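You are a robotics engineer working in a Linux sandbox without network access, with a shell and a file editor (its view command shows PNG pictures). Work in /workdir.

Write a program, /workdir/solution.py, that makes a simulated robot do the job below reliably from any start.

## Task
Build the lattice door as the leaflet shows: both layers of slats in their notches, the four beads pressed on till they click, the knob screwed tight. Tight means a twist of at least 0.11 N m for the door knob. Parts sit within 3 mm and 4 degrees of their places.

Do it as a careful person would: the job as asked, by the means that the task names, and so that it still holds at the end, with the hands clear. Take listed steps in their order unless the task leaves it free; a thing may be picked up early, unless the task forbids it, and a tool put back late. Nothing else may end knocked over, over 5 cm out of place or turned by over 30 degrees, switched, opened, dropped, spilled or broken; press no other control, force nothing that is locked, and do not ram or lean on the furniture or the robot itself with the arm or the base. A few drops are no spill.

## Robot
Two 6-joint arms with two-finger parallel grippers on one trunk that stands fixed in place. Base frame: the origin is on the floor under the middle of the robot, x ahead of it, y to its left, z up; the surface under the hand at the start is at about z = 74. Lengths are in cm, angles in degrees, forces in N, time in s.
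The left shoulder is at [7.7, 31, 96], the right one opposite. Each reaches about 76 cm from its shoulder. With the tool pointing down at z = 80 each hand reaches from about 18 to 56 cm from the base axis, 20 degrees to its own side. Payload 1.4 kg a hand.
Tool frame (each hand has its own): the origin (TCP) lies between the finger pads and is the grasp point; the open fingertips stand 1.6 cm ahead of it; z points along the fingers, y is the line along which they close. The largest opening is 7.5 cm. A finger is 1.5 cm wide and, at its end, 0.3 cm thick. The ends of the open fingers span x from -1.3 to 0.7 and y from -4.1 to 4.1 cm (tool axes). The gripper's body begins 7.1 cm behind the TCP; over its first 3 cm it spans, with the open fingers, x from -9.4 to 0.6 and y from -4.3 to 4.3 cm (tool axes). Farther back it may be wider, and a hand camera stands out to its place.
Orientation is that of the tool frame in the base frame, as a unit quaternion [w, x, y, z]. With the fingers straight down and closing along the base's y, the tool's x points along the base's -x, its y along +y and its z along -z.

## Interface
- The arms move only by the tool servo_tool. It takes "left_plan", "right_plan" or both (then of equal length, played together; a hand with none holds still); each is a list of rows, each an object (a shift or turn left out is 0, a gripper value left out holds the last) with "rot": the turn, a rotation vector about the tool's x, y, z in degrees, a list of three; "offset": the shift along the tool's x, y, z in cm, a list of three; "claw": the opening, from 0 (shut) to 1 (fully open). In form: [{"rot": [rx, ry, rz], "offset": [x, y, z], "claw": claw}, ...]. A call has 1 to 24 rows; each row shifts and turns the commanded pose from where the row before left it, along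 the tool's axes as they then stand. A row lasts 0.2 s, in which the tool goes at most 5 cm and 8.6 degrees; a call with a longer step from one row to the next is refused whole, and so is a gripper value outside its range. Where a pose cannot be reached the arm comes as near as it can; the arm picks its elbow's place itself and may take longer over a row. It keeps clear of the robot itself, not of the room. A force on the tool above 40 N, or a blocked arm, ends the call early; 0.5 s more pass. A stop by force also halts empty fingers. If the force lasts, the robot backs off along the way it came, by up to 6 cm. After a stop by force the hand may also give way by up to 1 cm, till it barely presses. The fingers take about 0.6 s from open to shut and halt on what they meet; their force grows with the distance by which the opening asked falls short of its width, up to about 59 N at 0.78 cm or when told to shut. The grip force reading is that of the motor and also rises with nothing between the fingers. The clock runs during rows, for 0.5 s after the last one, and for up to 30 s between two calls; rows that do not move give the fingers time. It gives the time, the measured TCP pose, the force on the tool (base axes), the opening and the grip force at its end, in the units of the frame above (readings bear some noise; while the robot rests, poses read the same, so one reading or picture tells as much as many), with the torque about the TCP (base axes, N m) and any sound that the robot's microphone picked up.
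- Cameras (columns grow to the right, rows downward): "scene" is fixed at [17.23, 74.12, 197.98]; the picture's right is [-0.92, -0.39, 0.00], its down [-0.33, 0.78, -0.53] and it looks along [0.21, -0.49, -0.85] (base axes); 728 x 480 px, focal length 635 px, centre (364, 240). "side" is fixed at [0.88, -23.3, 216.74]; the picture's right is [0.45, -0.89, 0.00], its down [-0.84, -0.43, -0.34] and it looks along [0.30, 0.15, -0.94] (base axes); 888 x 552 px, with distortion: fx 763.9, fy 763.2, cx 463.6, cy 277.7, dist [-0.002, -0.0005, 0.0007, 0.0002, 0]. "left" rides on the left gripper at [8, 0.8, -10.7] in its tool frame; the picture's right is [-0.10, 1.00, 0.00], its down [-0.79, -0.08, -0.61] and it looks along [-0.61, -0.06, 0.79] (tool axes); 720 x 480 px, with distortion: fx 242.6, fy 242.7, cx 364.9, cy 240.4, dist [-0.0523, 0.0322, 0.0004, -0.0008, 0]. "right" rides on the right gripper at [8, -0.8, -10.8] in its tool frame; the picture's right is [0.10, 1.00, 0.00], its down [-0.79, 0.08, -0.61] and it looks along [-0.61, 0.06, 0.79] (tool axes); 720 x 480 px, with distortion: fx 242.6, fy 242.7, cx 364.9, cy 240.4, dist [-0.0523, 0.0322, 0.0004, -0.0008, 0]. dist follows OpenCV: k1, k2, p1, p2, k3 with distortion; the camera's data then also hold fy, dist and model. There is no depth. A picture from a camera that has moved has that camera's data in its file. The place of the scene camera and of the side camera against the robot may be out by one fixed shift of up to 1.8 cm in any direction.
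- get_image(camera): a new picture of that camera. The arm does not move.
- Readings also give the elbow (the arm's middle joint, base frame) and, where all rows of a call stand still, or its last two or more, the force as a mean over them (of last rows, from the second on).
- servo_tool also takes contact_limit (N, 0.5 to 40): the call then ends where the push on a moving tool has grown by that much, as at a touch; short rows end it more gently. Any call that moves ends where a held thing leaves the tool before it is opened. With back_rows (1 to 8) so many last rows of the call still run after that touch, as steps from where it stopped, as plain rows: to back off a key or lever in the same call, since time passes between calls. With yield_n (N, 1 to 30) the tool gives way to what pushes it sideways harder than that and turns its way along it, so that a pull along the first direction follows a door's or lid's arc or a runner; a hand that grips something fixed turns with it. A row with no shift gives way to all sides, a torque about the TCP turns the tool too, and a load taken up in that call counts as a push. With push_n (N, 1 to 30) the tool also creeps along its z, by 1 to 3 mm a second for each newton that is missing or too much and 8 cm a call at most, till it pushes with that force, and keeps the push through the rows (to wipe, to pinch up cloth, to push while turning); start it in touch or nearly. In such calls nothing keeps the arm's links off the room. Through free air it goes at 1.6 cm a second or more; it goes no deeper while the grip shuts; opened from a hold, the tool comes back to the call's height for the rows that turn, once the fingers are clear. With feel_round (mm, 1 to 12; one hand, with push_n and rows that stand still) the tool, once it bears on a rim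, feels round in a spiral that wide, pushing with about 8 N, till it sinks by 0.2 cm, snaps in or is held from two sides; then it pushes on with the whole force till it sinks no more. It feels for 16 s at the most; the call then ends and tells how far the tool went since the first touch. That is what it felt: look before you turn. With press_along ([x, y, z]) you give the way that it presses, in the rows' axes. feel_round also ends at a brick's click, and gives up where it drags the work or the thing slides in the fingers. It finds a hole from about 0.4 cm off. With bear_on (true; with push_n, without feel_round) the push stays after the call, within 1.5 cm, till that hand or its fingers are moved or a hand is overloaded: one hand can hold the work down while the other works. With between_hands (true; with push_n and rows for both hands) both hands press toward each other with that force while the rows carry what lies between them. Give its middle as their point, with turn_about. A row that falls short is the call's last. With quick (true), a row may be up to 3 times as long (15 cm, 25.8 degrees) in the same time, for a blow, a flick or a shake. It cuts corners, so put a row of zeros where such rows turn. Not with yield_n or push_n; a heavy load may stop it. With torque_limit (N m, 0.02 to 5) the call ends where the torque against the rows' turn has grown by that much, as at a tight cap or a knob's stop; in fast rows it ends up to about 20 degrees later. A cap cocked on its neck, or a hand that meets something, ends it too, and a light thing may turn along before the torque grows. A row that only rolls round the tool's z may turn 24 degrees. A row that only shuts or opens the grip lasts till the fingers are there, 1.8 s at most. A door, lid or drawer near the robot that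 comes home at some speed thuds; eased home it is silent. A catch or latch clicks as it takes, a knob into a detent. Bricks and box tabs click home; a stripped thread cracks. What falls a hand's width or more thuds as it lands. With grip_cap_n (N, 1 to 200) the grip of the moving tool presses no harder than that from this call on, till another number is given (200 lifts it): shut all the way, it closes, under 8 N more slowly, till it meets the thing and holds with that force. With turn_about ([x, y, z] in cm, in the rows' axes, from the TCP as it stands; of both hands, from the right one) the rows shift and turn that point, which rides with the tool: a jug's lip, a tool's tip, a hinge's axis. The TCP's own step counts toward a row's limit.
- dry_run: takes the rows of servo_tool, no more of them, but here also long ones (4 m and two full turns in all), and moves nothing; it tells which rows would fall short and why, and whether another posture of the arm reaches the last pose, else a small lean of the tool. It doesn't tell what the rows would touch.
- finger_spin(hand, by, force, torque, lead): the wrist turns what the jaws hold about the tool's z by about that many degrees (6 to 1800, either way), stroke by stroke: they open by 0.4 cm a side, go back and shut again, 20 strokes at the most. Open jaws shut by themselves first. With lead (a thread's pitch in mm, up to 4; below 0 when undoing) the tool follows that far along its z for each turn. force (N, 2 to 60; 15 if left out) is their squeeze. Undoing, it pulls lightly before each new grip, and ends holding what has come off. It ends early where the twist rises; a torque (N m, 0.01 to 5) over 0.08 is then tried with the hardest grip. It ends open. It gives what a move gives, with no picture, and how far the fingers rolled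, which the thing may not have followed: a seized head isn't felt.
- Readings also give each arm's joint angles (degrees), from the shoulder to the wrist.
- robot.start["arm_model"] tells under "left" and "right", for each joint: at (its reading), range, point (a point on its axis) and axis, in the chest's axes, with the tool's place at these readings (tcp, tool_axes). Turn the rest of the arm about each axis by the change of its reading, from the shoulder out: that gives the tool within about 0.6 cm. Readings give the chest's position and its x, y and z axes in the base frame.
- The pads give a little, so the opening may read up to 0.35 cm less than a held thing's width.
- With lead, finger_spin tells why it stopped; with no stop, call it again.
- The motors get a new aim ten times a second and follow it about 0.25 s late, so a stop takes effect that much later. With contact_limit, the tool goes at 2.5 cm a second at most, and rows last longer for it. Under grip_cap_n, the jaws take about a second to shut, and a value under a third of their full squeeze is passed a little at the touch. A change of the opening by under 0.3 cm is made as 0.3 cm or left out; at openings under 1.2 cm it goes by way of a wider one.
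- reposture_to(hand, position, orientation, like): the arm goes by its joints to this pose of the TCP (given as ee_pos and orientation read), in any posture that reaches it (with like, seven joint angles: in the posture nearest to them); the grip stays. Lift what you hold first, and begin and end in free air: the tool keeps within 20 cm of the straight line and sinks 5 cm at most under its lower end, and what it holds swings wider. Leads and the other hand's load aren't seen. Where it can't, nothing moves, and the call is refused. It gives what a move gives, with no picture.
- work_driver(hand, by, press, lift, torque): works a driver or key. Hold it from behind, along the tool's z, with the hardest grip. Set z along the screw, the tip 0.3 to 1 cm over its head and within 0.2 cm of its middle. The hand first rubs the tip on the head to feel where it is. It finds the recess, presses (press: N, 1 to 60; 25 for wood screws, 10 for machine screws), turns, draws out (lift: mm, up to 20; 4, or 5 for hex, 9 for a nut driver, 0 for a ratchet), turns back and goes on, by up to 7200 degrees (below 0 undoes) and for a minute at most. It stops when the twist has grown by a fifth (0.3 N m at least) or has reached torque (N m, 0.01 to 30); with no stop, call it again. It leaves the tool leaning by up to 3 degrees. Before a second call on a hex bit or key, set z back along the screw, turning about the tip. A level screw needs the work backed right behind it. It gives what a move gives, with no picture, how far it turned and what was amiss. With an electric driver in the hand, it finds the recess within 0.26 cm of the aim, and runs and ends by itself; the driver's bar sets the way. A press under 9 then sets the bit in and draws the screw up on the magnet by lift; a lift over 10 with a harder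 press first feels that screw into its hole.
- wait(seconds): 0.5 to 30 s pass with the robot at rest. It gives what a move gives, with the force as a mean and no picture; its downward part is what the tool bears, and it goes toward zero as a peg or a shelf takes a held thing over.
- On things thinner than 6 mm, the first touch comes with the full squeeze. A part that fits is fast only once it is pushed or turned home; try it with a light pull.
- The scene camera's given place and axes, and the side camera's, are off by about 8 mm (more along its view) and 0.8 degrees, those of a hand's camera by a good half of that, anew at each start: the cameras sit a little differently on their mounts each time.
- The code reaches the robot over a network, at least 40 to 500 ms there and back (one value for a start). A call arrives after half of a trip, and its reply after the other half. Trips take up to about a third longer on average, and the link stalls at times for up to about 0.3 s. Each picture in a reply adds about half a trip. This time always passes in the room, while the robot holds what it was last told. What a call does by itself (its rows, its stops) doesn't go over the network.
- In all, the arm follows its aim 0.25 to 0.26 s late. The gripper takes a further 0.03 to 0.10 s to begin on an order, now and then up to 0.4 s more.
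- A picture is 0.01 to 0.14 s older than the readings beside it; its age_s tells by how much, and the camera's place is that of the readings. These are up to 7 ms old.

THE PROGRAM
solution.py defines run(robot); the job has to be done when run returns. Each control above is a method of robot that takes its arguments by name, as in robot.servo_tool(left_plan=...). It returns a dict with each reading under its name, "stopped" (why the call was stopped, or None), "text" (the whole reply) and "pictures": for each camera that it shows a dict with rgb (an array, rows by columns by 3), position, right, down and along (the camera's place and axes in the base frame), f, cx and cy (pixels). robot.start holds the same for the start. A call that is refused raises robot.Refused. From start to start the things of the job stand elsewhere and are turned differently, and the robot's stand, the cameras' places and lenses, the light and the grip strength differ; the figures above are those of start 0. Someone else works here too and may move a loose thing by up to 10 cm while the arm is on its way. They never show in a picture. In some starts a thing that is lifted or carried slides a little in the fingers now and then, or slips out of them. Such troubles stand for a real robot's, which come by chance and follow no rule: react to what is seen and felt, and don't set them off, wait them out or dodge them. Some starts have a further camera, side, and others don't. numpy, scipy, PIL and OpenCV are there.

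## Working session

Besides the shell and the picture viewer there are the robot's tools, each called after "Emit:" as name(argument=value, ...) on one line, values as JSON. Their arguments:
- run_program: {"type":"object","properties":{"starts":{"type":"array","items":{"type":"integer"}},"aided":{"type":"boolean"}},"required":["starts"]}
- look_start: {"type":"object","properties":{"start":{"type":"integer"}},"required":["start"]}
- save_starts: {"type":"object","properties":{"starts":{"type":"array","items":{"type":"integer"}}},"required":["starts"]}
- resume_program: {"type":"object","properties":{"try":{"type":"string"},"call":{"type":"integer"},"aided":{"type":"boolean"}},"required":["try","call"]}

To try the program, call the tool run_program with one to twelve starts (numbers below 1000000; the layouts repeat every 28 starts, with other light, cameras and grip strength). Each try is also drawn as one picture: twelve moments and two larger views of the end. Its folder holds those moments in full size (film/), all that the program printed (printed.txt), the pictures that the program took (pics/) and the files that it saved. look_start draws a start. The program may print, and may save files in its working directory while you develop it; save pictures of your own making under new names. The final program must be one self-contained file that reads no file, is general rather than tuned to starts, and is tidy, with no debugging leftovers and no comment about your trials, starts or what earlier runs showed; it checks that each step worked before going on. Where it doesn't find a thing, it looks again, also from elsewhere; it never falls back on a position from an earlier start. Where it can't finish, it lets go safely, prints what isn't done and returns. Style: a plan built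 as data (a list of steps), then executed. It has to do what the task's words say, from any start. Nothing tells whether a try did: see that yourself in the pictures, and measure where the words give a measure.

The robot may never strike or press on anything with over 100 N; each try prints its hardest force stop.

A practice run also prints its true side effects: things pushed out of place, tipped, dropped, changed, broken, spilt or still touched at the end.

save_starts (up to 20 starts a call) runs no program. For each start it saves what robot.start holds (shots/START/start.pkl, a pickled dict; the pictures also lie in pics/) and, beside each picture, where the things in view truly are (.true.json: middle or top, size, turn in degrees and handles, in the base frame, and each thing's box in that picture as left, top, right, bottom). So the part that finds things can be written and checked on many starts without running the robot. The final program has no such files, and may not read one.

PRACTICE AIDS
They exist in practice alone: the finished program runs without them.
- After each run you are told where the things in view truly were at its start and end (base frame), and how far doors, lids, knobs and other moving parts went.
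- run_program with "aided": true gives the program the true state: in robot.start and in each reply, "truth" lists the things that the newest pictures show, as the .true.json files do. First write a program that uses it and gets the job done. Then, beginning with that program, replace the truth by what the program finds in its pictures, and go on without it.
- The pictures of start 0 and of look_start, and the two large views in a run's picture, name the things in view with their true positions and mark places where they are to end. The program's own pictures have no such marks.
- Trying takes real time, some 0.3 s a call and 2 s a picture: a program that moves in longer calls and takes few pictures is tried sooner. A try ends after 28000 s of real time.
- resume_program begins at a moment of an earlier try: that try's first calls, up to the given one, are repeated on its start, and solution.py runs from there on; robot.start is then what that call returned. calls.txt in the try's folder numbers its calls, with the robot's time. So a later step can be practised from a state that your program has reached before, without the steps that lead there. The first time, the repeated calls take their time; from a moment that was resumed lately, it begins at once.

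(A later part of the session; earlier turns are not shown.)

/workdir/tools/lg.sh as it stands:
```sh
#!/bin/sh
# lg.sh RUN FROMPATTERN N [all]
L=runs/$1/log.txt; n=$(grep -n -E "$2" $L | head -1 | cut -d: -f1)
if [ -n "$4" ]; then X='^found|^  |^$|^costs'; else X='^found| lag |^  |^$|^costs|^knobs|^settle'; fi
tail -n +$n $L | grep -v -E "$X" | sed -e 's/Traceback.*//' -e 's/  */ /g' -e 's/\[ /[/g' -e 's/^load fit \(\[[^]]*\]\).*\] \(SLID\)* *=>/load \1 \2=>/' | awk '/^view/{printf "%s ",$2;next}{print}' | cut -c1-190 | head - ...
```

Emit:
run_program(starts=[152,120,121,122,123,125,126,100,102,103,104,105], aided=false)

```text
start 152: the program ran to its end; ended at 1674 s after 1007 calls; force stops 0; side effects: none; picture: runs/036_start152/film.png
truly, at the start (base frame, cm): door frame middle [46.7, -12.9, 75.8], turned 179.0 degrees; long slat middle [48.0, 4.5, 74.4], turned 0.0 degrees; medium slat middle [47.1, 10.0, 74.4], turned -1.0 degrees; medium slat middle [49.0, 13.5, 74.4], turned 0.0 degrees; short slat middle [39.4, 19.8, 74.4], turned 5.0 degrees; short slat middle [45.1, 40.8, 74.4], turned 127.0 degrees; long slat middle [50.3, -35.0, 74.4], turned -1.0 degrees; medium slat middle [50.0, -39.6, 74.4], turned 2.0 degrees; medium slat middle [49.0, -43.5, 74.4], turned 0.0 degrees; short slat middle [32.3, -49.0, 74.4], turned 101.0 degrees; short slat middle [62.4, -47.4, 74.4], turned -1.0 degrees; long bead middle [60.0, 19.3, 74.5], turned -8.0 degrees; short bead middle [45.5, 27.6, 74.5], turned -110.0 degrees; long bead middle [52.4, -52.5, 74.5], turned 3.0 degrees; short bead middle [47.4, -71.4, 74.5], turned 170.0 degrees; door knob middle [29.1, 8.1, 75.2], turned -114.0 degrees
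truly, at the end (base frame, cm): door frame middle [36.7, -27.5, 75.8], turned -180.0 degrees; long slat middle [37.1, -27.4, 76.1], turned -45.0 degrees; medium slat middle [39.9, -24.6, 76.1], turned -45.0 degrees; medium slat middle [34.3, -30.3, 76.1], turned -45.0 degrees; short slat middle [31.4, -21.9, 75.2], turned 45.0 degrees; short slat middle [42.7, -21.8, 76.1], turned 135.0 degrees; long slat middle [37.1, -27.4, 75.2], turned 46.0 degrees; medium slat middle [34.2, -24.6, 75.2], turned 46.0 degrees; medium slat middle [40.0, -30.3, 75.2], turned 45.0 degrees; short slat middle [42.8, -33.1, 75.2], turned -134.0 degrees; short slat middle [31.5, -33.2, 76.1], turned -45.0 degrees; long bead middle [37.0, -17.5, 77.1], turned 0.0 degrees; short bead middle [27.1, -27.6, 77.1], turned -179.0 degrees; long bead middle [37.2, -37.5, 77.1], turned 1.0 degrees; short bead middle [47.1, -27.4, 77.1], turned 0.0 degrees; door knob middle [29.1, 8.1, 75.2], turned -114.0 degrees
press on one short bead: the short bead has slid in the fingers
press on one short bead: the short bead does not click
screw the knob tight: the lying knob is not where it was
screw the knob tight: the lying knob is not where it was
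screw the knob tight: the lying knob is not where it was
screw the knob tight: the lying knob is not where it was
screw the knob tight: the lying knob is not where it was
screw the knob tight: the lying knob is not where it was
screw the knob tight: the lying knob is not where it was
screw the knob tight: the lying knob is not where it was
screw the knob tight: the lying knob is not where it was
screw the knob tight: the lying knob is not where it was
Not done: screw the knob tight

start 120: the program ran to its end; ended at 1252 s after 741 calls; force stops 0; side effects: none; picture: runs/036_start120/film.png
truly, at the start (base frame, cm): door frame middle [54.2, -4.4, 75.8], turned -89.0 degrees; long slat middle [56.0, 15.2, 74.4], turned -1.0 degrees; medium slat middle [50.0, 19.7, 74.4], turned 2.0 degrees; medium slat middle [54.0, 23.5, 74.4], turned 0.0 degrees; short slat middle [36.7, 27.9, 74.4], turned -94.0 degrees; short slat middle [73.7, 24.8, 74.4], turned 31.0 degrees; long slat middle [54.0, -22.4, 74.4], turned -2.0 degrees; medium slat middle [50.1, -28.9, 74.4], turned -4.0 degrees; medium slat middle [43.7, -33.7, 74.4], turned -3.0 degrees; short slat middle [46.5, -41.0, 74.4], turned 3.0 degrees; short slat middle [67.2, -38.5, 74.4], turned -18.0 degrees; long bead middle [53.0, 33.0, 74.5], turned 0.0 degrees; short bead middle [42.6, 45.9, 74.5], turned -81.0 degrees; long bead middle [49.4, -47.4, 74.5], turned -173.0 degrees; short bead middle [50.3, -60.1, 74.5], turned -58.0 degrees; door knob middle [56.2, 37.5, 75.2], turned -61.0 degrees
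truly, at the end (base frame, cm): door frame middle [44.3, -4.0, 75.8], turned -90.0 degrees; long slat middle [44.2, -3.7, 75.2], turned -45.0 degrees; medium slat middle [41.4, -0.9, 76.1], turned 45.0 degrees; medium slat middle [47.2, -0.9, 75.2], turned -45.0 degrees; short slat middle [50.0, 1.9, 75.2], turned 135.0 degrees; short slat middle [38.6, 1.9, 76.1], turned 45.0 degrees; long slat middle [44.3, -3.7, 76.1], turned 45.0 degrees; medium slat middle [47.1, -6.6, 76.1], turned 45.0 degrees; medium slat middle [41.5, -6.5, 75.2], turned -45.0 degrees; short slat middle [38.7, -9.4, 75.2], turned -45.0 degrees; short slat middle [50.0, -9.4, 76.1], turned 45.0 degrees; long bead middle [34.3, -3.7, 77.1], turned -90.0 degrees; short bead middle [44.3, 6.3, 77.1], turned -90.0 degrees; long bead middle [54.3, -3.7, 77.1], turned -90.0 degrees; short bead middle [44.3, -13.7, 77.1], turned -90.0 degrees; door knob middle [44.3, 9.1, 78.3], turned -179.0 degrees
The lattice door is built.

start 121: the program ran to its end; ended at 1407 s after 774 calls; force stops 0; side effects: none; picture: runs/036_start121/film.png
truly, at the start (base frame, cm): door frame middle [44.7, -4.6, 75.8], turned 88.0 degrees; long slat middle [47.3, 14.1, 74.4], turned 1.0 degrees; medium slat middle [39.3, 18.7, 74.4], turned 4.0 degrees; medium slat middle [44.6, 25.3, 74.4], turned -169.0 degrees; short slat middle [44.6, 50.3, 74.4], turned -46.0 degrees; short slat middle [46.4, 36.9, 74.4], turned -173.0 degrees; long slat middle [54.7, -24.4, 74.4], turned -2.0 degrees; medium slat middle [37.7, -31.4, 74.4], turned -178.0 degrees; medium slat middle [45.3, -42.0, 74.4], turned -173.0 degrees; short slat middle [27.5, -39.9, 74.4], turned 32.0 degrees; short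 slat middle [62.6, -34.8, 74.4], turned -156.0 degrees; long bead middle [43.4, 31.4, 74.5], turned 1.0 degrees; short bead middle [67.5, 31.6, 74.5], turned -105.0 degrees; long bead middle [60.6, -50.0, 74.5], turned 15.0 degrees; short bead middle [36.1, -52.3, 74.5], turned -71.0 degrees; door knob middle [28.1, 45.0, 75.2], turned 78.0 degrees
truly, at the end (base frame, cm): door frame middle [41.3, -3.9, 75.8], turned 88.0 degrees; long slat middle [41.4, -4.3, 75.2], turned -47.0 degrees; medium slat middle [38.6, -1.4, 76.1], turned 43.0 degrees; medium slat middle [44.3, -1.5, 75.2], turned 133.0 degrees; short slat middle [47.2, 1.2, 75.2], turned -47.0 degrees; short slat middle [35.9, 1.6, 76.1], turned -137.0 degrees; long slat middle [41.3, -4.3, 76.1], turned 43.0 degrees; medium slat middle [38.3, -7.0, 75.2], turned 133.0 degrees; medium slat middle [44.0, -7.3, 76.1], turned -137.0 degrees; short slat middle [35.4, -9.7, 75.2], turned -47.0 degrees; short slat middle [46.8, -10.2, 76.1], turned -137.0 degrees; long bead middle [31.3, -3.9, 77.1], turned -92.0 degrees; short bead middle [41.7, 5.7, 77.1], turned -92.0 degrees; long bead middle [51.3, -4.7, 77.1], turned 87.0 degrees; short bead middle [40.9, -14.3, 77.1], turned -92.0 degrees; door knob middle [40.8, -17.1, 78.3], turned -167.0 degrees
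lay one lower short slat: the lower short slat does not lie in its notches
lay one upper medium slat: the medium slat has slid in the fingers
The lattice door is built.

start 122: the program ran to its end; ended at 1290 s after 748 calls; force stops 0; side effects: none; picture: runs/036_start122/film.png
truly, at the start (base frame, cm): door frame middle [42.0, -3.1, 75.8], turned 90.0 degrees; long slat middle [39.9, 15.5, 74.4], turned -2.0 degrees; medium slat middle [43.6, 21.8, 74.4], turned -6.0 degrees; medium slat middle [53.6, 49.0, 74.4], turned -172.0 degrees; short slat middle [26.6, 30.0, 74.4], turned 112.0 degrees; short slat middle [53.2, 27.5, 74.4], turned 6.0 degrees; long slat middle [46.8, -22.4, 74.4], turned -4.0 degrees; medium slat middle [37.9, -27.5, 74.4], turned -1.0 degrees; medium slat middle [44.0, -33.5, 74.4], turned 0.0 degrees; short slat middle [42.9, -38.7, 74.4], turned 171.0 degrees; short slat middle [72.1, -28.4, 74.4], turned -84.0 degrees; long bead middle [46.6, 32.2, 74.5], turned 2.0 degrees; short bead middle [48.6, 38.6, 74.5], turned -86.0 degrees; long bead middle [42.6, -43.7, 74.5], turned -2.0 degrees; short bead middle [44.3, -55.2, 74.5], turned 70.0 degrees; door knob middle [36.5, 47.8, 75.2], turned 114.0 degrees
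truly, at the end (base frame, cm): door frame middle [41.9, -2.9, 75.8], turned 90.0 degrees; long slat middle [41.8, -3.2, 75.2], turned -45.0 degrees; medium slat middle [44.7, -0.4, 75.2], turned -45.0 degrees; medium slat middle [39.0, -0.4, 76.1], turned -135.0 degrees; short slat middle [36.1, 2.4, 76.1], turned -135.0 degrees; short slat middle [47.5, 2.4, 75.2], turned -45.0 degrees; long slat middle [41.9, -3.3, 76.1], turned 45.0 degrees; medium slat middle [39.0, -6.1, 75.2], turned -45.0 degrees; medium slat middle [44.7, -6.1, 76.1], turned 45.0 degrees; short slat middle [36.2, -8.9, 75.2], turned 135.0 degrees; short slat middle [47.5, -8.9, 76.1], turned 45.0 degrees; long bead middle [31.9, -3.3, 77.1], turned -90.0 degrees; short bead middle [41.8, 6.8, 77.1], turned -90.0 degrees; long bead middle [51.9, -3.2, 77.1], turned 90.0 degrees; short bead middle [41.9, -13.2, 77.1], turned 90.0 degrees; door knob middle [41.9, -16.0, 78.3], turned 93.0 degrees
lay one upper short slat: the fingers missed the short slat
The lattice door is built.

start 123: the program ran to its end; ended at 1195 s after 722 calls; force stops 0; side effects: none; picture: runs/036_start123/film.png
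truly, at the start (base frame, cm): door frame middle [39.3, -6.1, 75.8], turned -90.0 degrees; long slat middle [44.7, 14.5, 74.4], turned -3.0 degrees; medium slat middle [41.0, 19.0, 74.4], turned 0.0 degrees; medium slat middle [46.1, 23.3, 74.4], turned -6.0 degrees; short slat middle [41.2, 28.5, 74.4], turned 7.0 degrees; short slat middle [47.2, 47.7, 74.4], turned 138.0 degrees; long slat middle [43.7, -24.5, 74.4], turned 0.0 degrees; medium slat middle [38.3, -28.9, 74.4], turned -5.0 degrees; medium slat middle [34.3, -35.7, 74.4], turned -3.0 degrees; short slat middle [56.9, -37.2, 74.4], turned -69.0 degrees; short slat middle [44.4, -59.5, 74.4], turned 177.0 degrees; long bead middle [43.0, 33.0, 74.5], turned 0.0 degrees; short bead middle [50.4, 38.3, 74.5], turned -94.0 degrees; long bead middle [40.6, -42.3, 74.5], turned -4.0 degrees; short bead middle [45.8, -47.8, 74.5], turned -90.0 degrees; door knob middle [34.1, 45.9, 75.2], turned -40.0 degrees
truly, at the end (base frame, cm): door frame middle [39.1, -6.2, 75.8], turned -89.0 degrees; long slat middle [39.1, -5.9, 75.2], turned -44.0 degrees; medium slat middle [36.3, -3.0, 76.1], turned -134.0 degrees; medium slat middle [41.9, -3.0, 75.2], turned -45.0 degrees; short slat middle [33.4, -0.3, 76.1], turned 46.0 degrees; short slat middle [44.7, -0.1, 75.2], turned 136.0 degrees; long slat middle [39.1, -5.9, 76.1], turned 45.0 degrees; medium slat middle [36.3, -8.7, 75.2], turned -44.0 degrees; medium slat middle [42.0, -8.7, 76.1], turned 45.0 degrees; short slat middle [33.5, -11.5, 75.2], turned 136.0 degrees; short slat middle [44.8, -11.5, 76.1], turned -135.0 degrees; long bead middle [29.1, -6.0, 77.1], turned -90.0 degrees; short bead middle [39.0, 4.1, 77.1], turned -90.0 degrees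; long bead middle [49.1, -5.8, 77.1], turned 91.0 degrees; short bead middle [39.2, -15.9, 77.1], turned -89.0 degrees; door knob middle [39.0, 6.9, 78.3], turned -77.0 degrees
lay one lower medium slat: the medium slat has slid in the fingers
lay one upper medium slat: the fingers do not come down beside the medium slat
The lattice door is built.

start 125: the program ran to its end; ended at 1424 s after 848 calls; force stops 0; side effects: none; picture: runs/036_start125/film.png
truly, at the start (base frame, cm): door frame middle [51.4, 0.9, 75.8], turned -94.0 degrees; long slat middle [56.7, 21.9, 74.4], turned -12.0 degrees; medium slat middle [32.4, 35.3, 74.4], turned 88.0 degrees; medium slat middle [56.6, 28.9, 74.4], turned 0.0 degrees; short slat middle [42.7, 33.7, 74.4], turned 1.0 degrees; short slat middle [59.4, 33.4, 74.4], turned -7.0 degrees; long slat middle [51.3, -17.8, 74.4], turned 3.0 degrees; medium slat middle [57.0, -23.2, 74.4], turned -3.0 degrees; medium slat middle [56.8, -27.8, 74.4], turned -4.0 degrees; short slat middle [40.0, -28.1, 74.4], turned -102.0 degrees; short slat middle [60.8, -33.1, 74.4], turned 9.0 degrees; long bead middle [53.0, 38.0, 74.5], turned 0.0 degrees; short bead middle [45.5, 54.8, 74.5], turned -175.0 degrees; long bead middle [51.1, -38.7, 74.5], turned 1.0 degrees; short bead middle [59.2, -54.4, 74.5], turned 140.0 degrees; door knob middle [61.1, 50.8, 75.2], turned 170.0 degrees
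truly, at the end (base frame, cm): door frame middle [43.8, 1.0, 75.8], turned -93.0 degrees; long slat middle [43.7, 1.4, 75.2], turned -48.0 degrees; medium slat middle [40.8, -1.3, 75.2], turned -48.0 degrees; medium slat middle [46.8, 4.0, 75.2], turned -48.0 degrees; short slat middle [38.4, 7.3, 76.1], turned 41.0 degrees; short slat middle [49.8, 6.7, 75.2], turned -48.0 degrees; long slat middle [43.8, 1.3, 76.1], turned 42.0 degrees; medium slat middle [46.5, -1.6, 76.1], turned 42.0 degrees; medium slat middle [41.1, 4.3, 76.1], turned 42.0 degrees; short slat middle [37.8, -4.0, 75.2], turned 132.0 degrees; short slat middle [49.1, -4.6, 76.1], turned 42.0 degrees; long bead middle [33.8, 1.9, 77.1], turned -93.0 degrees; short bead middle [44.3, 11.3, 77.1], turned 87.0 degrees; long bead middle [53.8, 0.8, 77.1], turned 87.0 degrees; short bead middle [43.2, -8.7, 77.1], turned 87.0 degrees; door knob middle [44.5, 14.1, 78.3], turned 113.0 degrees
lay one lower long slat: stopped in row 6 (left hand): the held thing left the tool; the commanded pose is now the measured one
lay one lower medium slat: the fingers do not come down beside the medium slat
lay one upper medium slat: the medium slat has slid in the fingers
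The lattice door is built.

start 126: the program ran to its end; ended at 1314 s after 752 calls; force stops 0; side effects: none; picture: runs/036_start126/film.png
truly, at the start (base frame, cm): door frame middle [44.1, -3.6, 75.8], turned -88.0 degrees; long slat middle [43.0, 14.5, 74.4], turned 0.0 degrees; medium slat middle [41.6, 19.9, 74.4], turned 1.0 degrees; medium slat middle [44.0, 23.5, 74.4], turned 0.0 degrees; short slat middle [35.5, 28.2, 74.4], turned -4.0 degrees; short slat middle [65.2, 38.1, 74.4], turned -172.0 degrees; long slat middle [47.5, -23.2, 74.4], turned -7.0 degrees; medium slat middle [39.9, -30.2, 74.4], turned -8.0 degrees; medium slat middle [52.6, -56.5, 74.4], turned 174.0 degrees; short slat middle [35.5, -43.5, 74.4], turned 69.0 degrees; short slat middle [26.1, -17.0, 74.4], turned -94.0 degrees; long bead middle [43.0, 33.0, 74.5], turned 0.0 degrees; short bead middle [35.0, 49.5, 74.5], turned 62.0 degrees; long bead middle [63.8, -34.6, 74.5], turned 171.0 degrees; short bead middle [58.7, -44.3, 74.5], turned -84.0 degrees; door knob middle [46.1, 38.4, 75.2], turned 160.0 degrees
truly, at the end (base frame, cm): door frame middle [41.3, -3.6, 75.8], turned -88.0 degrees; long slat middle [41.3, -3.3, 75.2], turned -43.0 degrees; medium slat middle [38.4, -0.6, 76.1], turned 47.0 degrees; medium slat middle [44.1, -0.3, 75.2], turned -43.0 degrees; short slat middle [46.8, 2.6, 75.2], turned -43.0 degrees; short slat middle [35.5, 2.2, 76.1], turned -133.0 degrees; long slat middle [41.3, -3.3, 76.1], turned 47.0 degrees; medium slat middle [38.6, -6.2, 75.2], turned -43.0 degrees; medium slat middle [44.3, -6.0, 76.1], turned -133.0 degrees; short slat middle [35.8, -9.1, 75.2], turned 137.0 degrees; short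 slat middle [47.2, -8.8, 76.1], turned -133.0 degrees; long bead middle [31.3, -3.7, 77.1], turned -89.0 degrees; short bead middle [41.0, 6.7, 77.1], turned 92.0 degrees; long bead middle [51.3, -3.0, 77.1], turned -88.0 degrees; short bead middle [41.6, -13.3, 77.1], turned -88.0 degrees; door knob middle [40.9, 9.5, 78.3], turned 95.0 degrees
press on one long bead: the fingers do not come down beside the long bead
The lattice door is built.

start 100: the program ran to its end; ended at 1472 s after 815 calls; force stops 0; side effects: none; picture: runs/036_start100/film.png
truly, at the start (base frame, cm): door frame middle [44.4, 4.4, 75.8], turned 95.0 degrees; long slat middle [52.3, 23.8, 74.4], turned 4.0 degrees; medium slat middle [59.2, 56.2, 74.4], turned -34.0 degrees; medium slat middle [57.9, 32.8, 74.4], turned 8.0 degrees; short slat middle [38.9, 36.7, 74.4], turned 4.0 degrees; short slat middle [27.6, 44.2, 74.4], turned 98.0 degrees; long slat middle [46.8, -14.0, 74.4], turned 2.0 degrees; medium slat middle [48.2, -18.0, 74.4], turned 0.0 degrees; medium slat middle [63.6, -24.3, 74.4], turned -164.0 degrees; short slat middle [43.2, -23.7, 74.4], turned 12.0 degrees; short slat middle [34.2, -33.2, 74.4], turned -41.0 degrees; long bead middle [49.3, 42.8, 74.5], turned -2.0 degrees; short bead middle [71.9, 41.1, 74.5], turned 78.0 degrees; long bead middle [46.7, -47.4, 74.5], turned -25.0 degrees; short bead middle [63.0, -32.7, 74.5], turned -98.0 degrees; door knob middle [37.1, 30.8, 75.2], turned 99.0 degrees
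truly, at the end (base frame, cm): door frame middle [41.6, 4.1, 75.8], turned 95.0 degrees; long slat middle [41.6, 3.7, 75.2], turned -40.0 degrees; medium slat middle [38.5, 6.3, 76.1], turned 50.0 degrees; medium slat middle [44.2, 6.8, 75.2], turned -40.0 degrees; short slat middle [46.8, 9.9, 75.2], turned -40.0 degrees; short slat middle [35.4, 8.8, 76.1], turned 50.0 degrees; long slat middle [41.6, 3.7, 76.1], turned 50.0 degrees; medium slat middle [39.1, 0.7, 75.2], turned -40.0 degrees; medium slat middle [44.7, 1.2, 76.1], turned -130.0 degrees; short slat middle [47.7, -1.4, 76.1], turned 51.0 degrees; short slat middle [36.5, -2.4, 75.2], turned -39.0 degrees; long bead middle [51.6, 4.7, 77.1], turned -85.0 degrees; short bead middle [40.7, 13.7, 77.1], turned 95.0 degrees; long bead middle [31.7, 2.8, 77.1], turned 95.0 degrees; short bead middle [42.6, -6.2, 77.1], turned -85.0 degrees; door knob middle [42.8, -9.0, 78.3], turned 53.0 degrees
lay one upper long slat: the long slat has slid in the fingers
lay one upper medium slat: the medium slat has slid in the fingers
The lattice door is built.

start 102: the program ran to its end; ended at 1135 s after 666 calls; force stops 0; side effects: none; picture: runs/036_start102/film.png
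truly, at the start (base frame, cm): door frame middle [50.1, -13.8, 75.8], turned -92.0 degrees; long slat middle [51.5, 41.3, 74.4], turned -173.0 degrees; medium slat middle [43.7, 7.6, 74.4], turned -14.0 degrees; medium slat middle [45.5, 14.0, 74.4], turned -3.0 degrees; short slat middle [36.1, 33.4, 74.4], turned -22.0 degrees; short slat middle [56.0, 18.0, 74.4], turned 0.0 degrees; long slat middle [49.6, -33.9, 74.4], turned 3.0 degrees; medium slat middle [46.0, -39.0, 74.4], turned 0.0 degrees; medium slat middle [54.1, -42.5, 74.4], turned -180.0 degrees; short slat middle [38.4, -48.6, 74.4], turned -21.0 degrees; short slat middle [62.9, -47.5, 74.4], turned 7.0 degrees; long bead middle [51.3, 22.5, 74.5], turned 1.0 degrees; short bead middle [55.9, 32.3, 74.5], turned 90.0 degrees; long bead middle [56.8, -62.1, 74.5], turned 5.0 degrees; short bead middle [42.1, -55.7, 74.5], turned 88.0 degrees; door knob middle [30.0, 24.9, 75.2], turned -166.0 degrees
truly, at the end (base frame, cm): door frame middle [42.2, -12.1, 75.8], turned -92.0 degrees; long slat middle [42.2, -11.7, 75.2], turned 133.0 degrees; medium slat middle [44.9, -14.7, 76.1], turned 43.0 degrees; medium slat middle [45.1, -9.0, 75.2], turned -47.0 degrees; short slat middle [36.7, -5.9, 76.1], turned 43.0 degrees; short slat middle [48.1, -6.3, 75.2], turned -47.0 degrees; long slat middle [42.1, -11.7, 76.1], turned 43.0 degrees; medium slat middle [39.2, -14.5, 75.2], turned -47.0 degrees; medium slat middle [39.5, -8.8, 76.1], turned -137.0 degrees; short slat middle [36.3, -17.2, 75.2], turned -47.0 degrees; short slat middle [47.7, -17.6, 76.1], turned 43.0 degrees; long bead middle [32.2, -11.4, 77.1], turned -92.0 degrees; short bead middle [42.5, -1.7, 77.1], turned 88.0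 degrees; long bead middle [52.2, -12.1, 77.1], turned 88.0 degrees; short bead middle [41.8, -21.7, 77.1], turned 88.0 degrees; door knob middle [42.6, 1.1, 78.3], turned -144.0 degrees
The lattice door is built.

start 103: the program ran to its end; ended at 1731 s after 1060 calls; force stops 0; side effects: none; picture: runs/036_start103/film.png
truly, at the start (base frame, cm): door frame middle [46.3, -8.8, 75.8], turned -179.0 degrees; long slat middle [50.1, 12.5, 74.4], turned -5.0 degrees; medium slat middle [28.8, 3.7, 74.4], turned 90.0 degrees; medium slat middle [52.9, 18.4, 74.4], turned -3.0 degrees; short slat middle [30.7, 25.9, 74.4], turned 119.0 degrees; short slat middle [65.8, 23.7, 74.4], turned 0.0 degrees; long slat middle [45.9, -28.3, 74.4], turned 6.0 degrees; medium slat middle [48.8, -34.2, 74.4], turned 5.0 degrees; medium slat middle [66.7, -41.6, 74.4], turned 10.0 degrees; short slat middle [47.4, -40.8, 74.4], turned 0.0 degrees; short slat middle [65.9, -59.4, 74.4], turned 1.0 degrees; long bead middle [48.0, 28.0, 74.5], turned 0.0 degrees; short bead middle [61.4, 38.7, 74.5], turned 80.0 degrees; long bead middle [48.0, -48.0, 74.5], turned 0.0 degrees; short bead middle [50.3, -52.4, 74.5], turned -87.0 degrees; door knob middle [43.4, 23.7, 75.2], turned 173.0 degrees
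truly, at the end (base frame, cm): door frame middle [37.3, -21.3, 75.8], turned -179.0 degrees; long slat middle [37.6, -21.3, 76.1], turned -45.0 degrees; medium slat middle [34.7, -18.5, 75.2], turned 46.0 degrees; medium slat middle [40.4, -18.4, 76.1], turned -45.0 degrees; short slat middle [31.9, -15.7, 75.2], turned 46.0 degrees; short slat middle [43.2, -15.6, 76.1], turned -45.0 degrees; long slat middle [37.5, -21.3, 75.2], turned 46.0 degrees; medium slat middle [40.4, -24.1, 75.2], turned 46.0 degrees; medium slat middle [34.8, -24.2, 76.1], turned -45.0 degrees; short slat middle [43.3, -26.9, 75.2], turned 45.0 degrees; short slat middle [32.0, -27.0, 76.1], turned -45.0 degrees; long bead middle [37.5, -11.3, 77.1], turned 0.0 degrees; short bead middle [27.6, -21.4, 77.1], turned 1.0 degrees; long bead middle [37.7, -31.3, 77.1], turned 1.0 degrees; short bead middle [47.6, -21.2, 77.1], turned 1.0 degrees; door knob middle [50.4, -21.2, 78.8], turned 170.0 degrees
lay one lower medium slat: stopped in row 5 (left hand): the held thing left the tool; the commanded pose is now the measured one
lay one upper short slat: the short slat has slid in the fingers
screw the knob tight: the fingers missed the lying knob
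screw the knob tight: the knob does not get tight
screw the knob tight: the lying knob is out of reach
screw the knob tight: the lying knob is out of reach
screw the knob tight: the lying knob is not where it was
screw the knob tight: the lying knob is out of reach
screw the knob tight: the lying knob is out of reach
screw the knob tight: the lying knob is out of reach
screw the knob tight: the lying knob is out of reach
screw the knob tight: the lying knob is out of reach
Not done: screw the knob tight

start 104: the program ran to its end; ended at 1336 s after 790 calls; force stops 0; side effects: none; picture: runs/036_start104/film.png
truly, at the start (base frame, cm): door frame middle [48.0, -10.9, 75.8], turned -90.0 degrees; long slat middle [37.8, 9.9, 74.4], turned 178.0 degrees; medium slat middle [43.1, 14.3, 74.4], turned 1.0 degrees; medium slat middle [43.2, 19.1, 74.4], turned 2.0 degrees; short slat middle [29.1, 19.5, 74.4], turned -88.0 degrees; short slat middle [52.4, 23.9, 74.4], turned 2.0 degrees; long slat middle [53.7, -29.8, 74.4], turned -178.0 degrees; medium slat middle [43.4, -34.3, 74.4], turned -3.0 degrees; medium slat middle [44.6, -39.7, 74.4], turned -4.0 degrees; short slat middle [46.9, -57.2, 74.4], turned -85.0 degrees; short slat middle [51.5, -44.7, 74.4], turned 178.0 degrees; long bead middle [44.6, 28.7, 74.5], turned -1.0 degrees; short bead middle [46.6, 35.3, 74.5], turned -80.0 degrees; long bead middle [36.2, -54.6, 74.5], turned -97.0 degrees; short bead middle [26.4, -38.9, 74.5], turned 6.0 degrees; door knob middle [68.2, 23.0, 75.2], turned 173.0 degrees
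truly, at the end (base frame, cm): door frame middle [42.0, -10.4, 75.8], turned -90.0 degrees; long slat middle [42.0, -10.1, 76.1], turned -135.0 degrees; medium slat middle [39.2, -12.9, 75.2], turned -45.0 degrees; medium slat middle [44.8, -7.2, 75.2], turned -45.0 degrees; short slat middle [36.4, -4.4, 76.1], turned 45.0 degrees; short slat middle [47.7, -4.4, 75.2], turned -45.0 degrees; long slat middle [42.0, -10.1, 75.2], turned 135.0 degrees; medium slat middle [44.8, -12.9, 76.1], turned 45.0 degrees; medium slat middle [39.2, -7.2, 76.1], turned 45.0 degrees; short slat middle [47.6, -15.7, 76.1], turned 45.0 degrees; short slat middle [36.3, -15.6, 75.2], turned 135.0 degrees; long bead middle [32.0, -10.0, 77.1], turned -90.0 degrees; short bead middle [42.1, 0.0, 77.1], turned -90.0 degrees; long bead middle [52.0, -10.1, 77.1], turned 90.0 degrees; short bead middle [42.0, -20.0, 77.1], turned 90.0 degrees; door knob middle [42.1, 2.8, 78.3], turned -154.0 degrees
lay one upper medium slat: the medium slat has slid in the fingers
press on one long bead: the fingers missed the long bead
The lattice door is built.

start 105: the program ran to its end; ended at 1673 s after 821 calls; force stops 0; side effects: none; picture: runs/036_start105/film.png
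truly, at the start (base frame, cm): door frame middle [53.5, -8.0, 75.8], turned -91.0 degrees; long slat middle [49.3, 12.0, 74.4], turned -7.0 degrees; medium slat middle [42.1, 45.6, 74.4], turned -10.0 degrees; medium slat middle [56.8, 18.5, 74.4], turned 7.0 degrees; short slat middle [33.4, 29.0, 74.4], turned 95.0 degrees; short slat middle [61.0, 23.0, 74.4], turned 0.0 degrees; long slat middle [50.7, -29.1, 74.4], turned -3.0 degrees; medium slat middle [52.1, -34.3, 74.4], turned 2.0 degrees; medium slat middle [54.0, -38.5, 74.4], turned 0.0 degrees; short slat middle [47.4, -48.1, 74.4], turned 2.0 degrees; short slat middle [66.0, -43.4, 74.4], turned 13.0 degrees; long bead middle [53.5, 27.7, 74.5], turned 5.0 degrees; short bead middle [68.1, 43.0, 74.5], turned 69.0 degrees; long bead middle [45.6, -54.2, 74.5], turned -7.0 degrees; short bead middle [73.7, -54.3, 74.5], turned 53.0 degrees; door knob middle [40.1, 34.8, 75.2], turned -175.0 degrees
truly, at the end (base frame, cm): door frame middle [44.3, -6.8, 75.8], turned -91.0 degrees; long slat middle [44.3, -6.4, 75.2], turned -46.0 degrees; medium slat middle [47.3, -3.6, 75.2], turned -46.0 degrees; medium slat middle [41.5, -9.2, 75.2], turned -46.0 degrees; short slat middle [38.8, -0.7, 76.1], turned 44.0 degrees; short slat middle [50.1, -0.8, 75.2], turned -46.0 degrees; long slat middle [44.3, -6.5, 76.1], turned 44.0 degrees; medium slat middle [41.5, -3.5, 76.1], turned 44.0 degrees; medium slat middle [47.1, -9.4, 76.1], turned 44.0 degrees; short slat middle [38.5, -12.0, 75.2], turned -46.0 degrees; short slat middle [49.8, -12.2, 76.1], turned 44.0 degrees; long bead middle [34.3, -6.2, 77.1], turned -91.0 degrees; short bead middle [44.6, 3.6, 77.1], turned 89.0 degrees; long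 bead middle [54.3, -6.7, 77.1], turned 89.0 degrees; short bead middle [44.1, -16.4, 77.1], turned 89.0 degrees; door knob middle [44.6, 6.4, 78.3], turned -151.0 degrees
lay one lower short slat: the short slat has slid in the fingers
lay one upper short slat: the short slat has slid in the fingers
press on one short bead: the short bead has slid in the fingers
The lattice door is built.
```

```bash
cd /workdir; tools/lg.sh 036_start152 'CHECKPOINT 15 ' 30; grep -E "^knobs" runs/036_start152/log.txt | cut -c1-200 | head -5; echo; tools/lg.sh 036_start103 'CHECKPOINT 16 ' 50 | cut -c1-170
```

```text
CHECKPOINT 15 call 626 t 1057.70
STUD 6.46 [-0.69 -13.98 -0. ]
SHOVE [-0.69 -13.98 -0. ] right 1.13 [-0.7 -0.65 -0.28] [0.2 0.19 -0.96]
136 door fit 0.76 307 [0.14 -0.22 0.06 0.03 0.11 0.15]
137 138 139 140 141 142 143 144 145 146 147 148 door search 0.90 1216 [42.06 -27.51 73.89] 179.80
knob fit lying knob [-0.16 -0.09 65.57] contrast 1.61 [1167, 1828, 1825, 1828, 1636, 1630, 1636]
STUD 5.34 [-4. 0.01 0. ]
SHOVE [-4. 0.01 0. ] right 1.88 [-0.05 1. -0. ] [0.21 0.01 -0.98]
149 door fit 0.78 548 [0.16 -0.02 0.05 0.36 0.34 -0.1 ]
150 151 152 153 154 155 156 157 158 159 160 161 door search 0.90 1135 [37.2 -27.45 73.84] -179.47
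knob fit lying knob [-0.15 -0.07 64.76] contrast 1.59 [1143, 1789, 1788, 1790, 1583, 1580, 1589]
CHECKPOINT 16 call 691 t 1162.20
===== knob [-12.8 0. ] lying knob [29.04 8.01] 10.78 left [1.24 -0. 1.59 -0. 42. -0. ] SPOT knob [34.5 -5. ] -112.50
162 knob fit knob [-0.39 0.35 0. ] contrast 0.58 [5310, 4949, 5073, 5264, 5273, 5077, 5065]
TROUBLE screw the knob tight Seat(bench, place)
<run_path>.Trouble: the lying knob is not where it was
163 164 165 166 167 168 169 170 171 172 173 174 door search 0.90 1124 [37.16 -27.46 73.85] -179.43
knob fit lying knob [-0.18 -0.07 65.1 ] contrast 1.59 [1199, 1888, 1888, 1888, 1682, 1681, 1680]
===== knob [-12.8 0. ] lying knob [29. 7.99] 10.76 left [1.24 -0. 1.59 -0. 42. -0. ] SPOT knob [34.5 -5. ] -112.50
175 knob fit knob [-0.32 0.35 0. ] contrast 0.58 [5378, 5125, 5141, 5370, 5372, 5195, 5139]
TROUBLE screw the knob tight Seat(bench, place)
<run_path>.Trouble: the lying knob is not where it was
176 177 178 179 180 181 182 183 184 185 186 187 door search 0.90 1127 [37.19 -27.46 73.85] -179.42
knob fit lying knob [-0.13 -0.06 65.26] contrast 1.61 [1174, 1849, 1848, 1849, 1630, 1637, 1634]
===== knob [-12.8 0. ] lying knob [29.08 8.09] 10.77 left [1.24 -0. 1.59 -0. 42. -0. ] SPOT knob [34.5 -5. ] -112.50
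188 knob fit lying knob [-0.96 0.5 151.42] contrast 0.46 [5072, 4890, 4922, 5119, 5124, 5005, 4890]
TROUBLE screw the knob tight Seat(bench, place)
<run_path>.Trouble: the lying knob is not where it was
189 190 191 192 193 194 195 196 197 198 199 200 door search 0.90 1118 [37.21 -27.49 73.9 ] -179.45
knob fit lying knob [-0.21 -0.05 65. ] contrast 1.59 [1194, 1877, 1874, 1877, 1673, 1674, 1674]
knobs [(10.1, array([29.22,  8.16]))]
knobs [(10.8, array([29.18,  8.11]))]
knobs [(11.4, array([29.2 ,  8.13]))]
knobs [(9.6, array([29.2 ,  8.11]))]
knobs [(10.4, array([29.15,  8.07]))]

CHECKPOINT 16 call 653 t 1082.30
===== knob [-12.8 0. ] lying knob [43.5 23.54] 5.56 left [0.68 0. 1.8 3.14 0. -179.97] SPOT lying knob [37. 17.5] -90.00
163 knob fit lying knob [-0.04 0.23 -1.21] contrast 1.67 [3351, 3913, 3916, 3331, 3317, 3330, 3915]
===== knob [-12.8 0. ] lying knob [37. 17.5] 11.20 right [1.24 -0. 1.59 -0. 42. -0. ] SPOT knob [34.5 -50. ] 67.50
164 knob fit lying knob [-0.54 0.35 362.4 ] contrast 1.63 [2833, 4345, 4342, 3655, 3662, 3655, 4345]
TROUBLE screw the knob tight 0, in screw_knob
<run_path>.Trouble: the fingers missed the lying knob
165 166 167 168 169 170 171 172 173 174 175 176 door search 0.90 1158 [37.86 -21.16 73.86] -179.04
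knob fit lying knob [-0.28 -0.17 234.14] contrast 1.63 [581, 1270, 1267, 1270, 1414, 1414, 1412]
===== knob [-12.8 0. ] lying knob [38.44 27.54] 11.49 left [1.24 -0. 1.59 -0. 42. -0. ] SPOT knob [34.5 2.5] -112.50
177 knob fit lying knob [-0.11 -0.41 0.41] contrast 1.59 [3844, 5479, 5478, 4665, 4664, 2691, 5477]
===== knob [-12.8 0. ] knob [34.5 2.5] 1.76 right [0. -0. 3.15 -0. 0. -0. ]
178 knob fit knob [-0.31 -0.1 0. ] contrast 1.62 [2925, 2082, 2086, 2132, 2119, 2136, 2081]
179 door fit 0.71 491 [0.09 0. 0.06 0.1 0.07 -0.04]
frame top -0.12
feel 0.00 0.00 [-0.13 -0.1 0.61]
feel 0.00 0.00 [-0.11 -0.06 0.38]
stroke 0 [0. 0.03 0.06] [0.08 -0.31 -0.04 1.46 0.79 44.3 ] [0. 0. 0.2]
TROUBLE screw the knob tight 
<run_path>.Trouble: the knob does not get tight
180 181 182 183 184 185 186 187 188 189 190 191 door search 0.89 1155 [37.82 -21.4 73.86] -179.37
SECOND SURVEY 0
outlook 7.77 1.00 0.62 23.05
192 outlook 7.66 1.00 0.67 80.14
193 outlook 15.78 1.00 0.18 6.58
194 outlook 10.93 1.00 0.50 123.08
195 knob fit knob [6.44 -9.11 -0. ] contrast 0.03 [0, 0, -382, -384, -349, 0, -407]
knob fit knob [-17.52 2.84 0. ] contrast 0.21 [1050, 1008, 701, 904, 711, 1019, 1022]
knob fit knob [-4.12 -1.69 0. ] contrast 0.19 [1159, 1084, 1082, 1083, 1080, 1093, 1096]
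knob fit lying knob [-16.95 7.98 74.64] contrast 0.35 [420, 305, 421, 406, 415, 370, 419]
knob fit lying knob [-14.38 11.04 257.19] contrast 0.39 [481, 468, 484, 471, 478, 485, 473]
===== knob [-12.8 0. ] lying knob [93.86 -34.61]
TROUBLE screw the knob tight st):
<run_path>.Trouble: the lying knob is out of reach
196 197 198 199 200 201 202 203 204 205 206 207 door search 0.90 1148 [37.85 -21.4 73.88] -179.42
SECOND SURVEY 0
outlook 7.76 1.00 0.62 23.05
208 outlook 7.66 1.00 0.67 80.14
209 outlook 15.90 1.00 0.18 6.61
210 outlook 10.93 1.00 0.50 123.09
211 knob fit knob [4.32 -11.24 0. ] contrast 0.16 [0, 0, -379, -380, 0, 0, 0]
knob fit knob [-17.72 2.89 0. ] contrast 0.19 [1058, 1043, 694, 1041, 711, 1028, 888]
knob fit knob [-9.85 0.11 0. ] contrast 0.20 [1163, 1071, 1061, 1059, 1072, 954, 1076]
knob fit knob [-17.46 6.24 0. ] contrast 0.27 [423, 303, 302, 386, 310, 421, 333]
knob fit lying knob [-14.49 10.79 256.79] contrast 0.37 [473, 470, 474, 447, 465, 475, 454]
===== knob [-12.8 0. ] lying knob [94.3 -34.65]
TROUBLE screw the knob tight st):
<run_path>.Trouble: the lying knob is out of reach
212 213 214 215 216 217 218 219 220 221 222 223 door search 0.91 1150 [37.9 -21.39 73.85] -179.26
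SECOND SURVEY 0
```

```bash
cd /workdir; cat tools/y1.py; cat tools/y5.py; cat tools/st.py
```

```text
exec(open('tools/off.py').read())
ims=[]
for a in sys.argv[1:]:
    run,n=a.split(':');arms,V=load('runs/'+run,only=[int(n)],own=True);ims.append(V[0].rgb[...,::-1])
while len(ims)%2:ims.append(ims[0]*0)
cv2.imwrite('v/a.png',np.vstack([np.hstack(ims[i:i+2]) for i in range(0,len(ims),2)]))
exec(open('tools/off.py').read())
def trace(*a):pass
ims=[]
for a in sys.argv[1:]:
    run,cp,ns=a.split(':');ns=[k for r in ns.split(',') for k in range(int(r.split('-')[0]),int(r.split('-')[1])+1)]
    d=pickle.load(open(f'runs/{run}/cp_{cp}.pkl','rb'));door=Door();door.pose=d['door']
    arms,V=load('runs/'+run,only=ns)
    for arm,e in zip(arms,d['errors']):arm.errors=e
    T=Table(V,door);col,seen=mosaic(V,[door.solid])
    im=np.clip(np.dstack([128+0*col[...,2],128+120*col[...,1],128+300*col[...,0]]),0,255).astype(np.uint8)*seen[...,None]
    for m,c in ((T.to_tall==0,(255,0,0)),(T.top,(255,255,255))):
        cv2.drawContours(im,cv2.findContours(m.astype(np.uint8),cv2.RETR_LIST,cv2.CHAIN_APPROX_NONE)[0],-1,c,1)
    for p in T.parts: cv2.polylines(im,[cv2.convexHull(np.stack(cells(p.solid)[::-1],-1).astype(np.int32))],True,(0,0,0),1)
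    print(a,len(T.parts));ims.append(im[::-1,::-1])
cv2.imwrite('v/a.png',np.hstack(ims))
exec(open('tools/off.py').read())
def state(run,cp):
    d=U(open(f'runs/{run}/cp_{cp}.pkl','rb')).load();door=Door();door.pose=d['door'];[door.add(p) for p in PLACES[:d['filled']]]
    arms=[FakeArm('left'),FakeArm('right')]
    for a,e,m in zip(arms,d['errors'],d['aims']):a.errors=e;a.aim=m
    t=Table.__new__(Table);t.__dict__.update(d['table']);t.parts=[Part(Kind(*k),p) for k,p in d['parts']]
    return arms,door,t
def draw(door,t,extra=(),sc=2):
    im=np.zeros(MAP_POINTS.shape[:2]+(3,),np.uint8);im[t.top]=(90,130,90);im[t.to_tall==0]=(200,200,200);im[footprint(door.solid)]=(30,50,110)
    for p in t.parts: im[footprint(p.solid)]=(40,160,230) if p.kind in SLATS else (30,50,160)
    for s,c in extra: im[footprint(s)]=c
    for side in(1,-1):
        r=norm(MAP_POINTS[...,:2]-shoulder(side)[:2],axis=-1);im[abs(r-50)<.15]=255
    return im[:320][::-1,::-1].copy()
```

```bash
cd /workdir; python3 tools/y1.py 036_start152:162 036_start103:179; n=$(grep -n "^frame top" runs/036_start103/log.txt | head -1 | cut -d: -f1); sed -n "$((n-12)),$((n+26))p" runs/036_start103/log.txt | cut -c1-150 | sed 's/  */ /g'
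```

```text
right t 1199 at [35.12 2.36 83.98] lag [ 0.62 -0.14 -0.18] [ 0.03 -0. 0.02] w 3.50 
view 178 right
knob fit knob [-0.31 -0.1 0. ] contrast 1.62 [2925, 2082, 2086, 2132, 2119, 2136, 2081]
right t 1201 at [35.49 2.51 78.6 ] lag [ 0.68 0.12 -0.05] [-0.19 0.07 0.12] w 3.50 
right t 1202 at [35.53 2.56 77.22] lag [0.72 0.16 0.07] [-0.19 0.07 0.12] w 3.50 
right t 1203 at [35.4 2.53 77.11] lag [ 0.59 0.14 -0.04] [-0.3 0.11 0.12] w 2.36 
right t 1205 at [35.12 2.25 83.4 ] lag [ 0.3 -0.13 -0.75] [0.46 0.21 0.13] w 2.36 
right t 1207 at [ 51.76 -21.41 84.09] lag [ 0.69 -0.24 -0.13] [ 0.01 -0.2 0.54] w 2.36 
right t 1208 at [ 51.65 -21.28 81.8 ] lag [ 0.58 -0.11 -0.02] [-0.13 -0.28 0.42] w 2.36 
view 179 right
door fit 0.71 491 [ 0.09 0. 0.06 0.1 0.07 -0.04]
right t 1212 at [ 51.63 -24.28 79.79] lag [ 0.61 -0.11 0.78] [-0.37 -0.43 0.27] w 2.36 
frame top -0.12
right t 1214 at [ 51.26 -21.43 81.51] lag [ 0.28 -0.26 -0.39] [0.19 0.33 0.27] w 2.36 
right t 1215 at [ 51.21 -21.38 81.23] lag [ 0.23 -0.21 -0.42] [0.16 0.22 0.27] w 2.36 
right t 1216 at [ 51.04 -21.36 81.1 ] lag [ 0.23 -0.34 -0.59] [0.34 0.6 0.47] w 2.36 
right t 1217 at [ 51.02 -21.11 81.05] lag [ 0.26 -0.22 -0.65] [0.58 0.77 0.18] w 2.36 
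right t 1218 at [ 50.99 -21.16 81.1 ] lag [ 0.26 -0.23 -0.56] [0.4 0.37 0.15] w 2.36 
settled [-0.02 -0.02 0.04 -0.02 -0.02 0.06]
right t 1220 at [ 51.1 -21.15 80.51] lag [ 0.37 -0.21 0.3 ] [0.2 0.07 0.04] w 2.36 
feel 0.00 0.00 [-0.13 -0.1 0.61]
right t 1225 at [ 51.06 -21.17 80.29] lag [ 0.33 -0.23 0.77] [ 0.28 -0.07 0.04] w 2.35 
feel 0.00 0.00 [-0.11 -0.06 0.38]
right t 1226 at [ 51.06 -21.17 80.29] lag [ 0.33 -0.23 0.77] [ 0.28 -0.07 0.04] w 2.35 
right t 1227 at [ 51.04 -21.4 80.24] lag [-0.02 -0.24 0.66] [ 0.89 0.57 -0.7 ] w 2.35 
right t 1228 at [ 50.84 -21.4 80.32] lag [-0.22 -0.23 -0.16] [ 1.63 0.15 -0.69] w 2.36 
stroke 0 [0. 0.03 0.06] [ 0.08 -0.31 -0.04 1.46 0.79 44.3 ] [0. 0. 0.2]
right t 1230 at [ 51.23 -21.35 80.29] lag [ 0.17 -0.18 -0.2 ] [ 0.8 0.2 -0.28] w 3.37 
right t 1233 at [ 51.82 -21.18 80.55] lag [ 0.77 -0.01 0.06] [-0.33 -0.9 0.65] w 3.37 
right t 1234 at [ 52.18 -20.83 80.61] lag [1.13 0.34 0.11] [-0.44 -1.83 0.17] w 0.00 
right t 1235 at [ 51.65 -21.05 80.64] lag [0.6 0.12 0.15] [-0.15 -0.52 0.29] w 4.42 
right t 1236 at [ 51.32 -21.07 82.09] lag [ 0.26 0.1 -0.6 ] [-0.17 0.52 0.19] w 4.42 
TROUBLE screw the knob tight Traceback (most recent call last):
 File "solution.py", line 1943, in carry_out
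 step.action(bench)
 ~~~~~~~~~~~^^^^^^^
 File "solution.py", line 1859, in screw_knob
 raise Trouble("the knob does not get tight")
<run_path>.Trouble: the knob does not get tight
```

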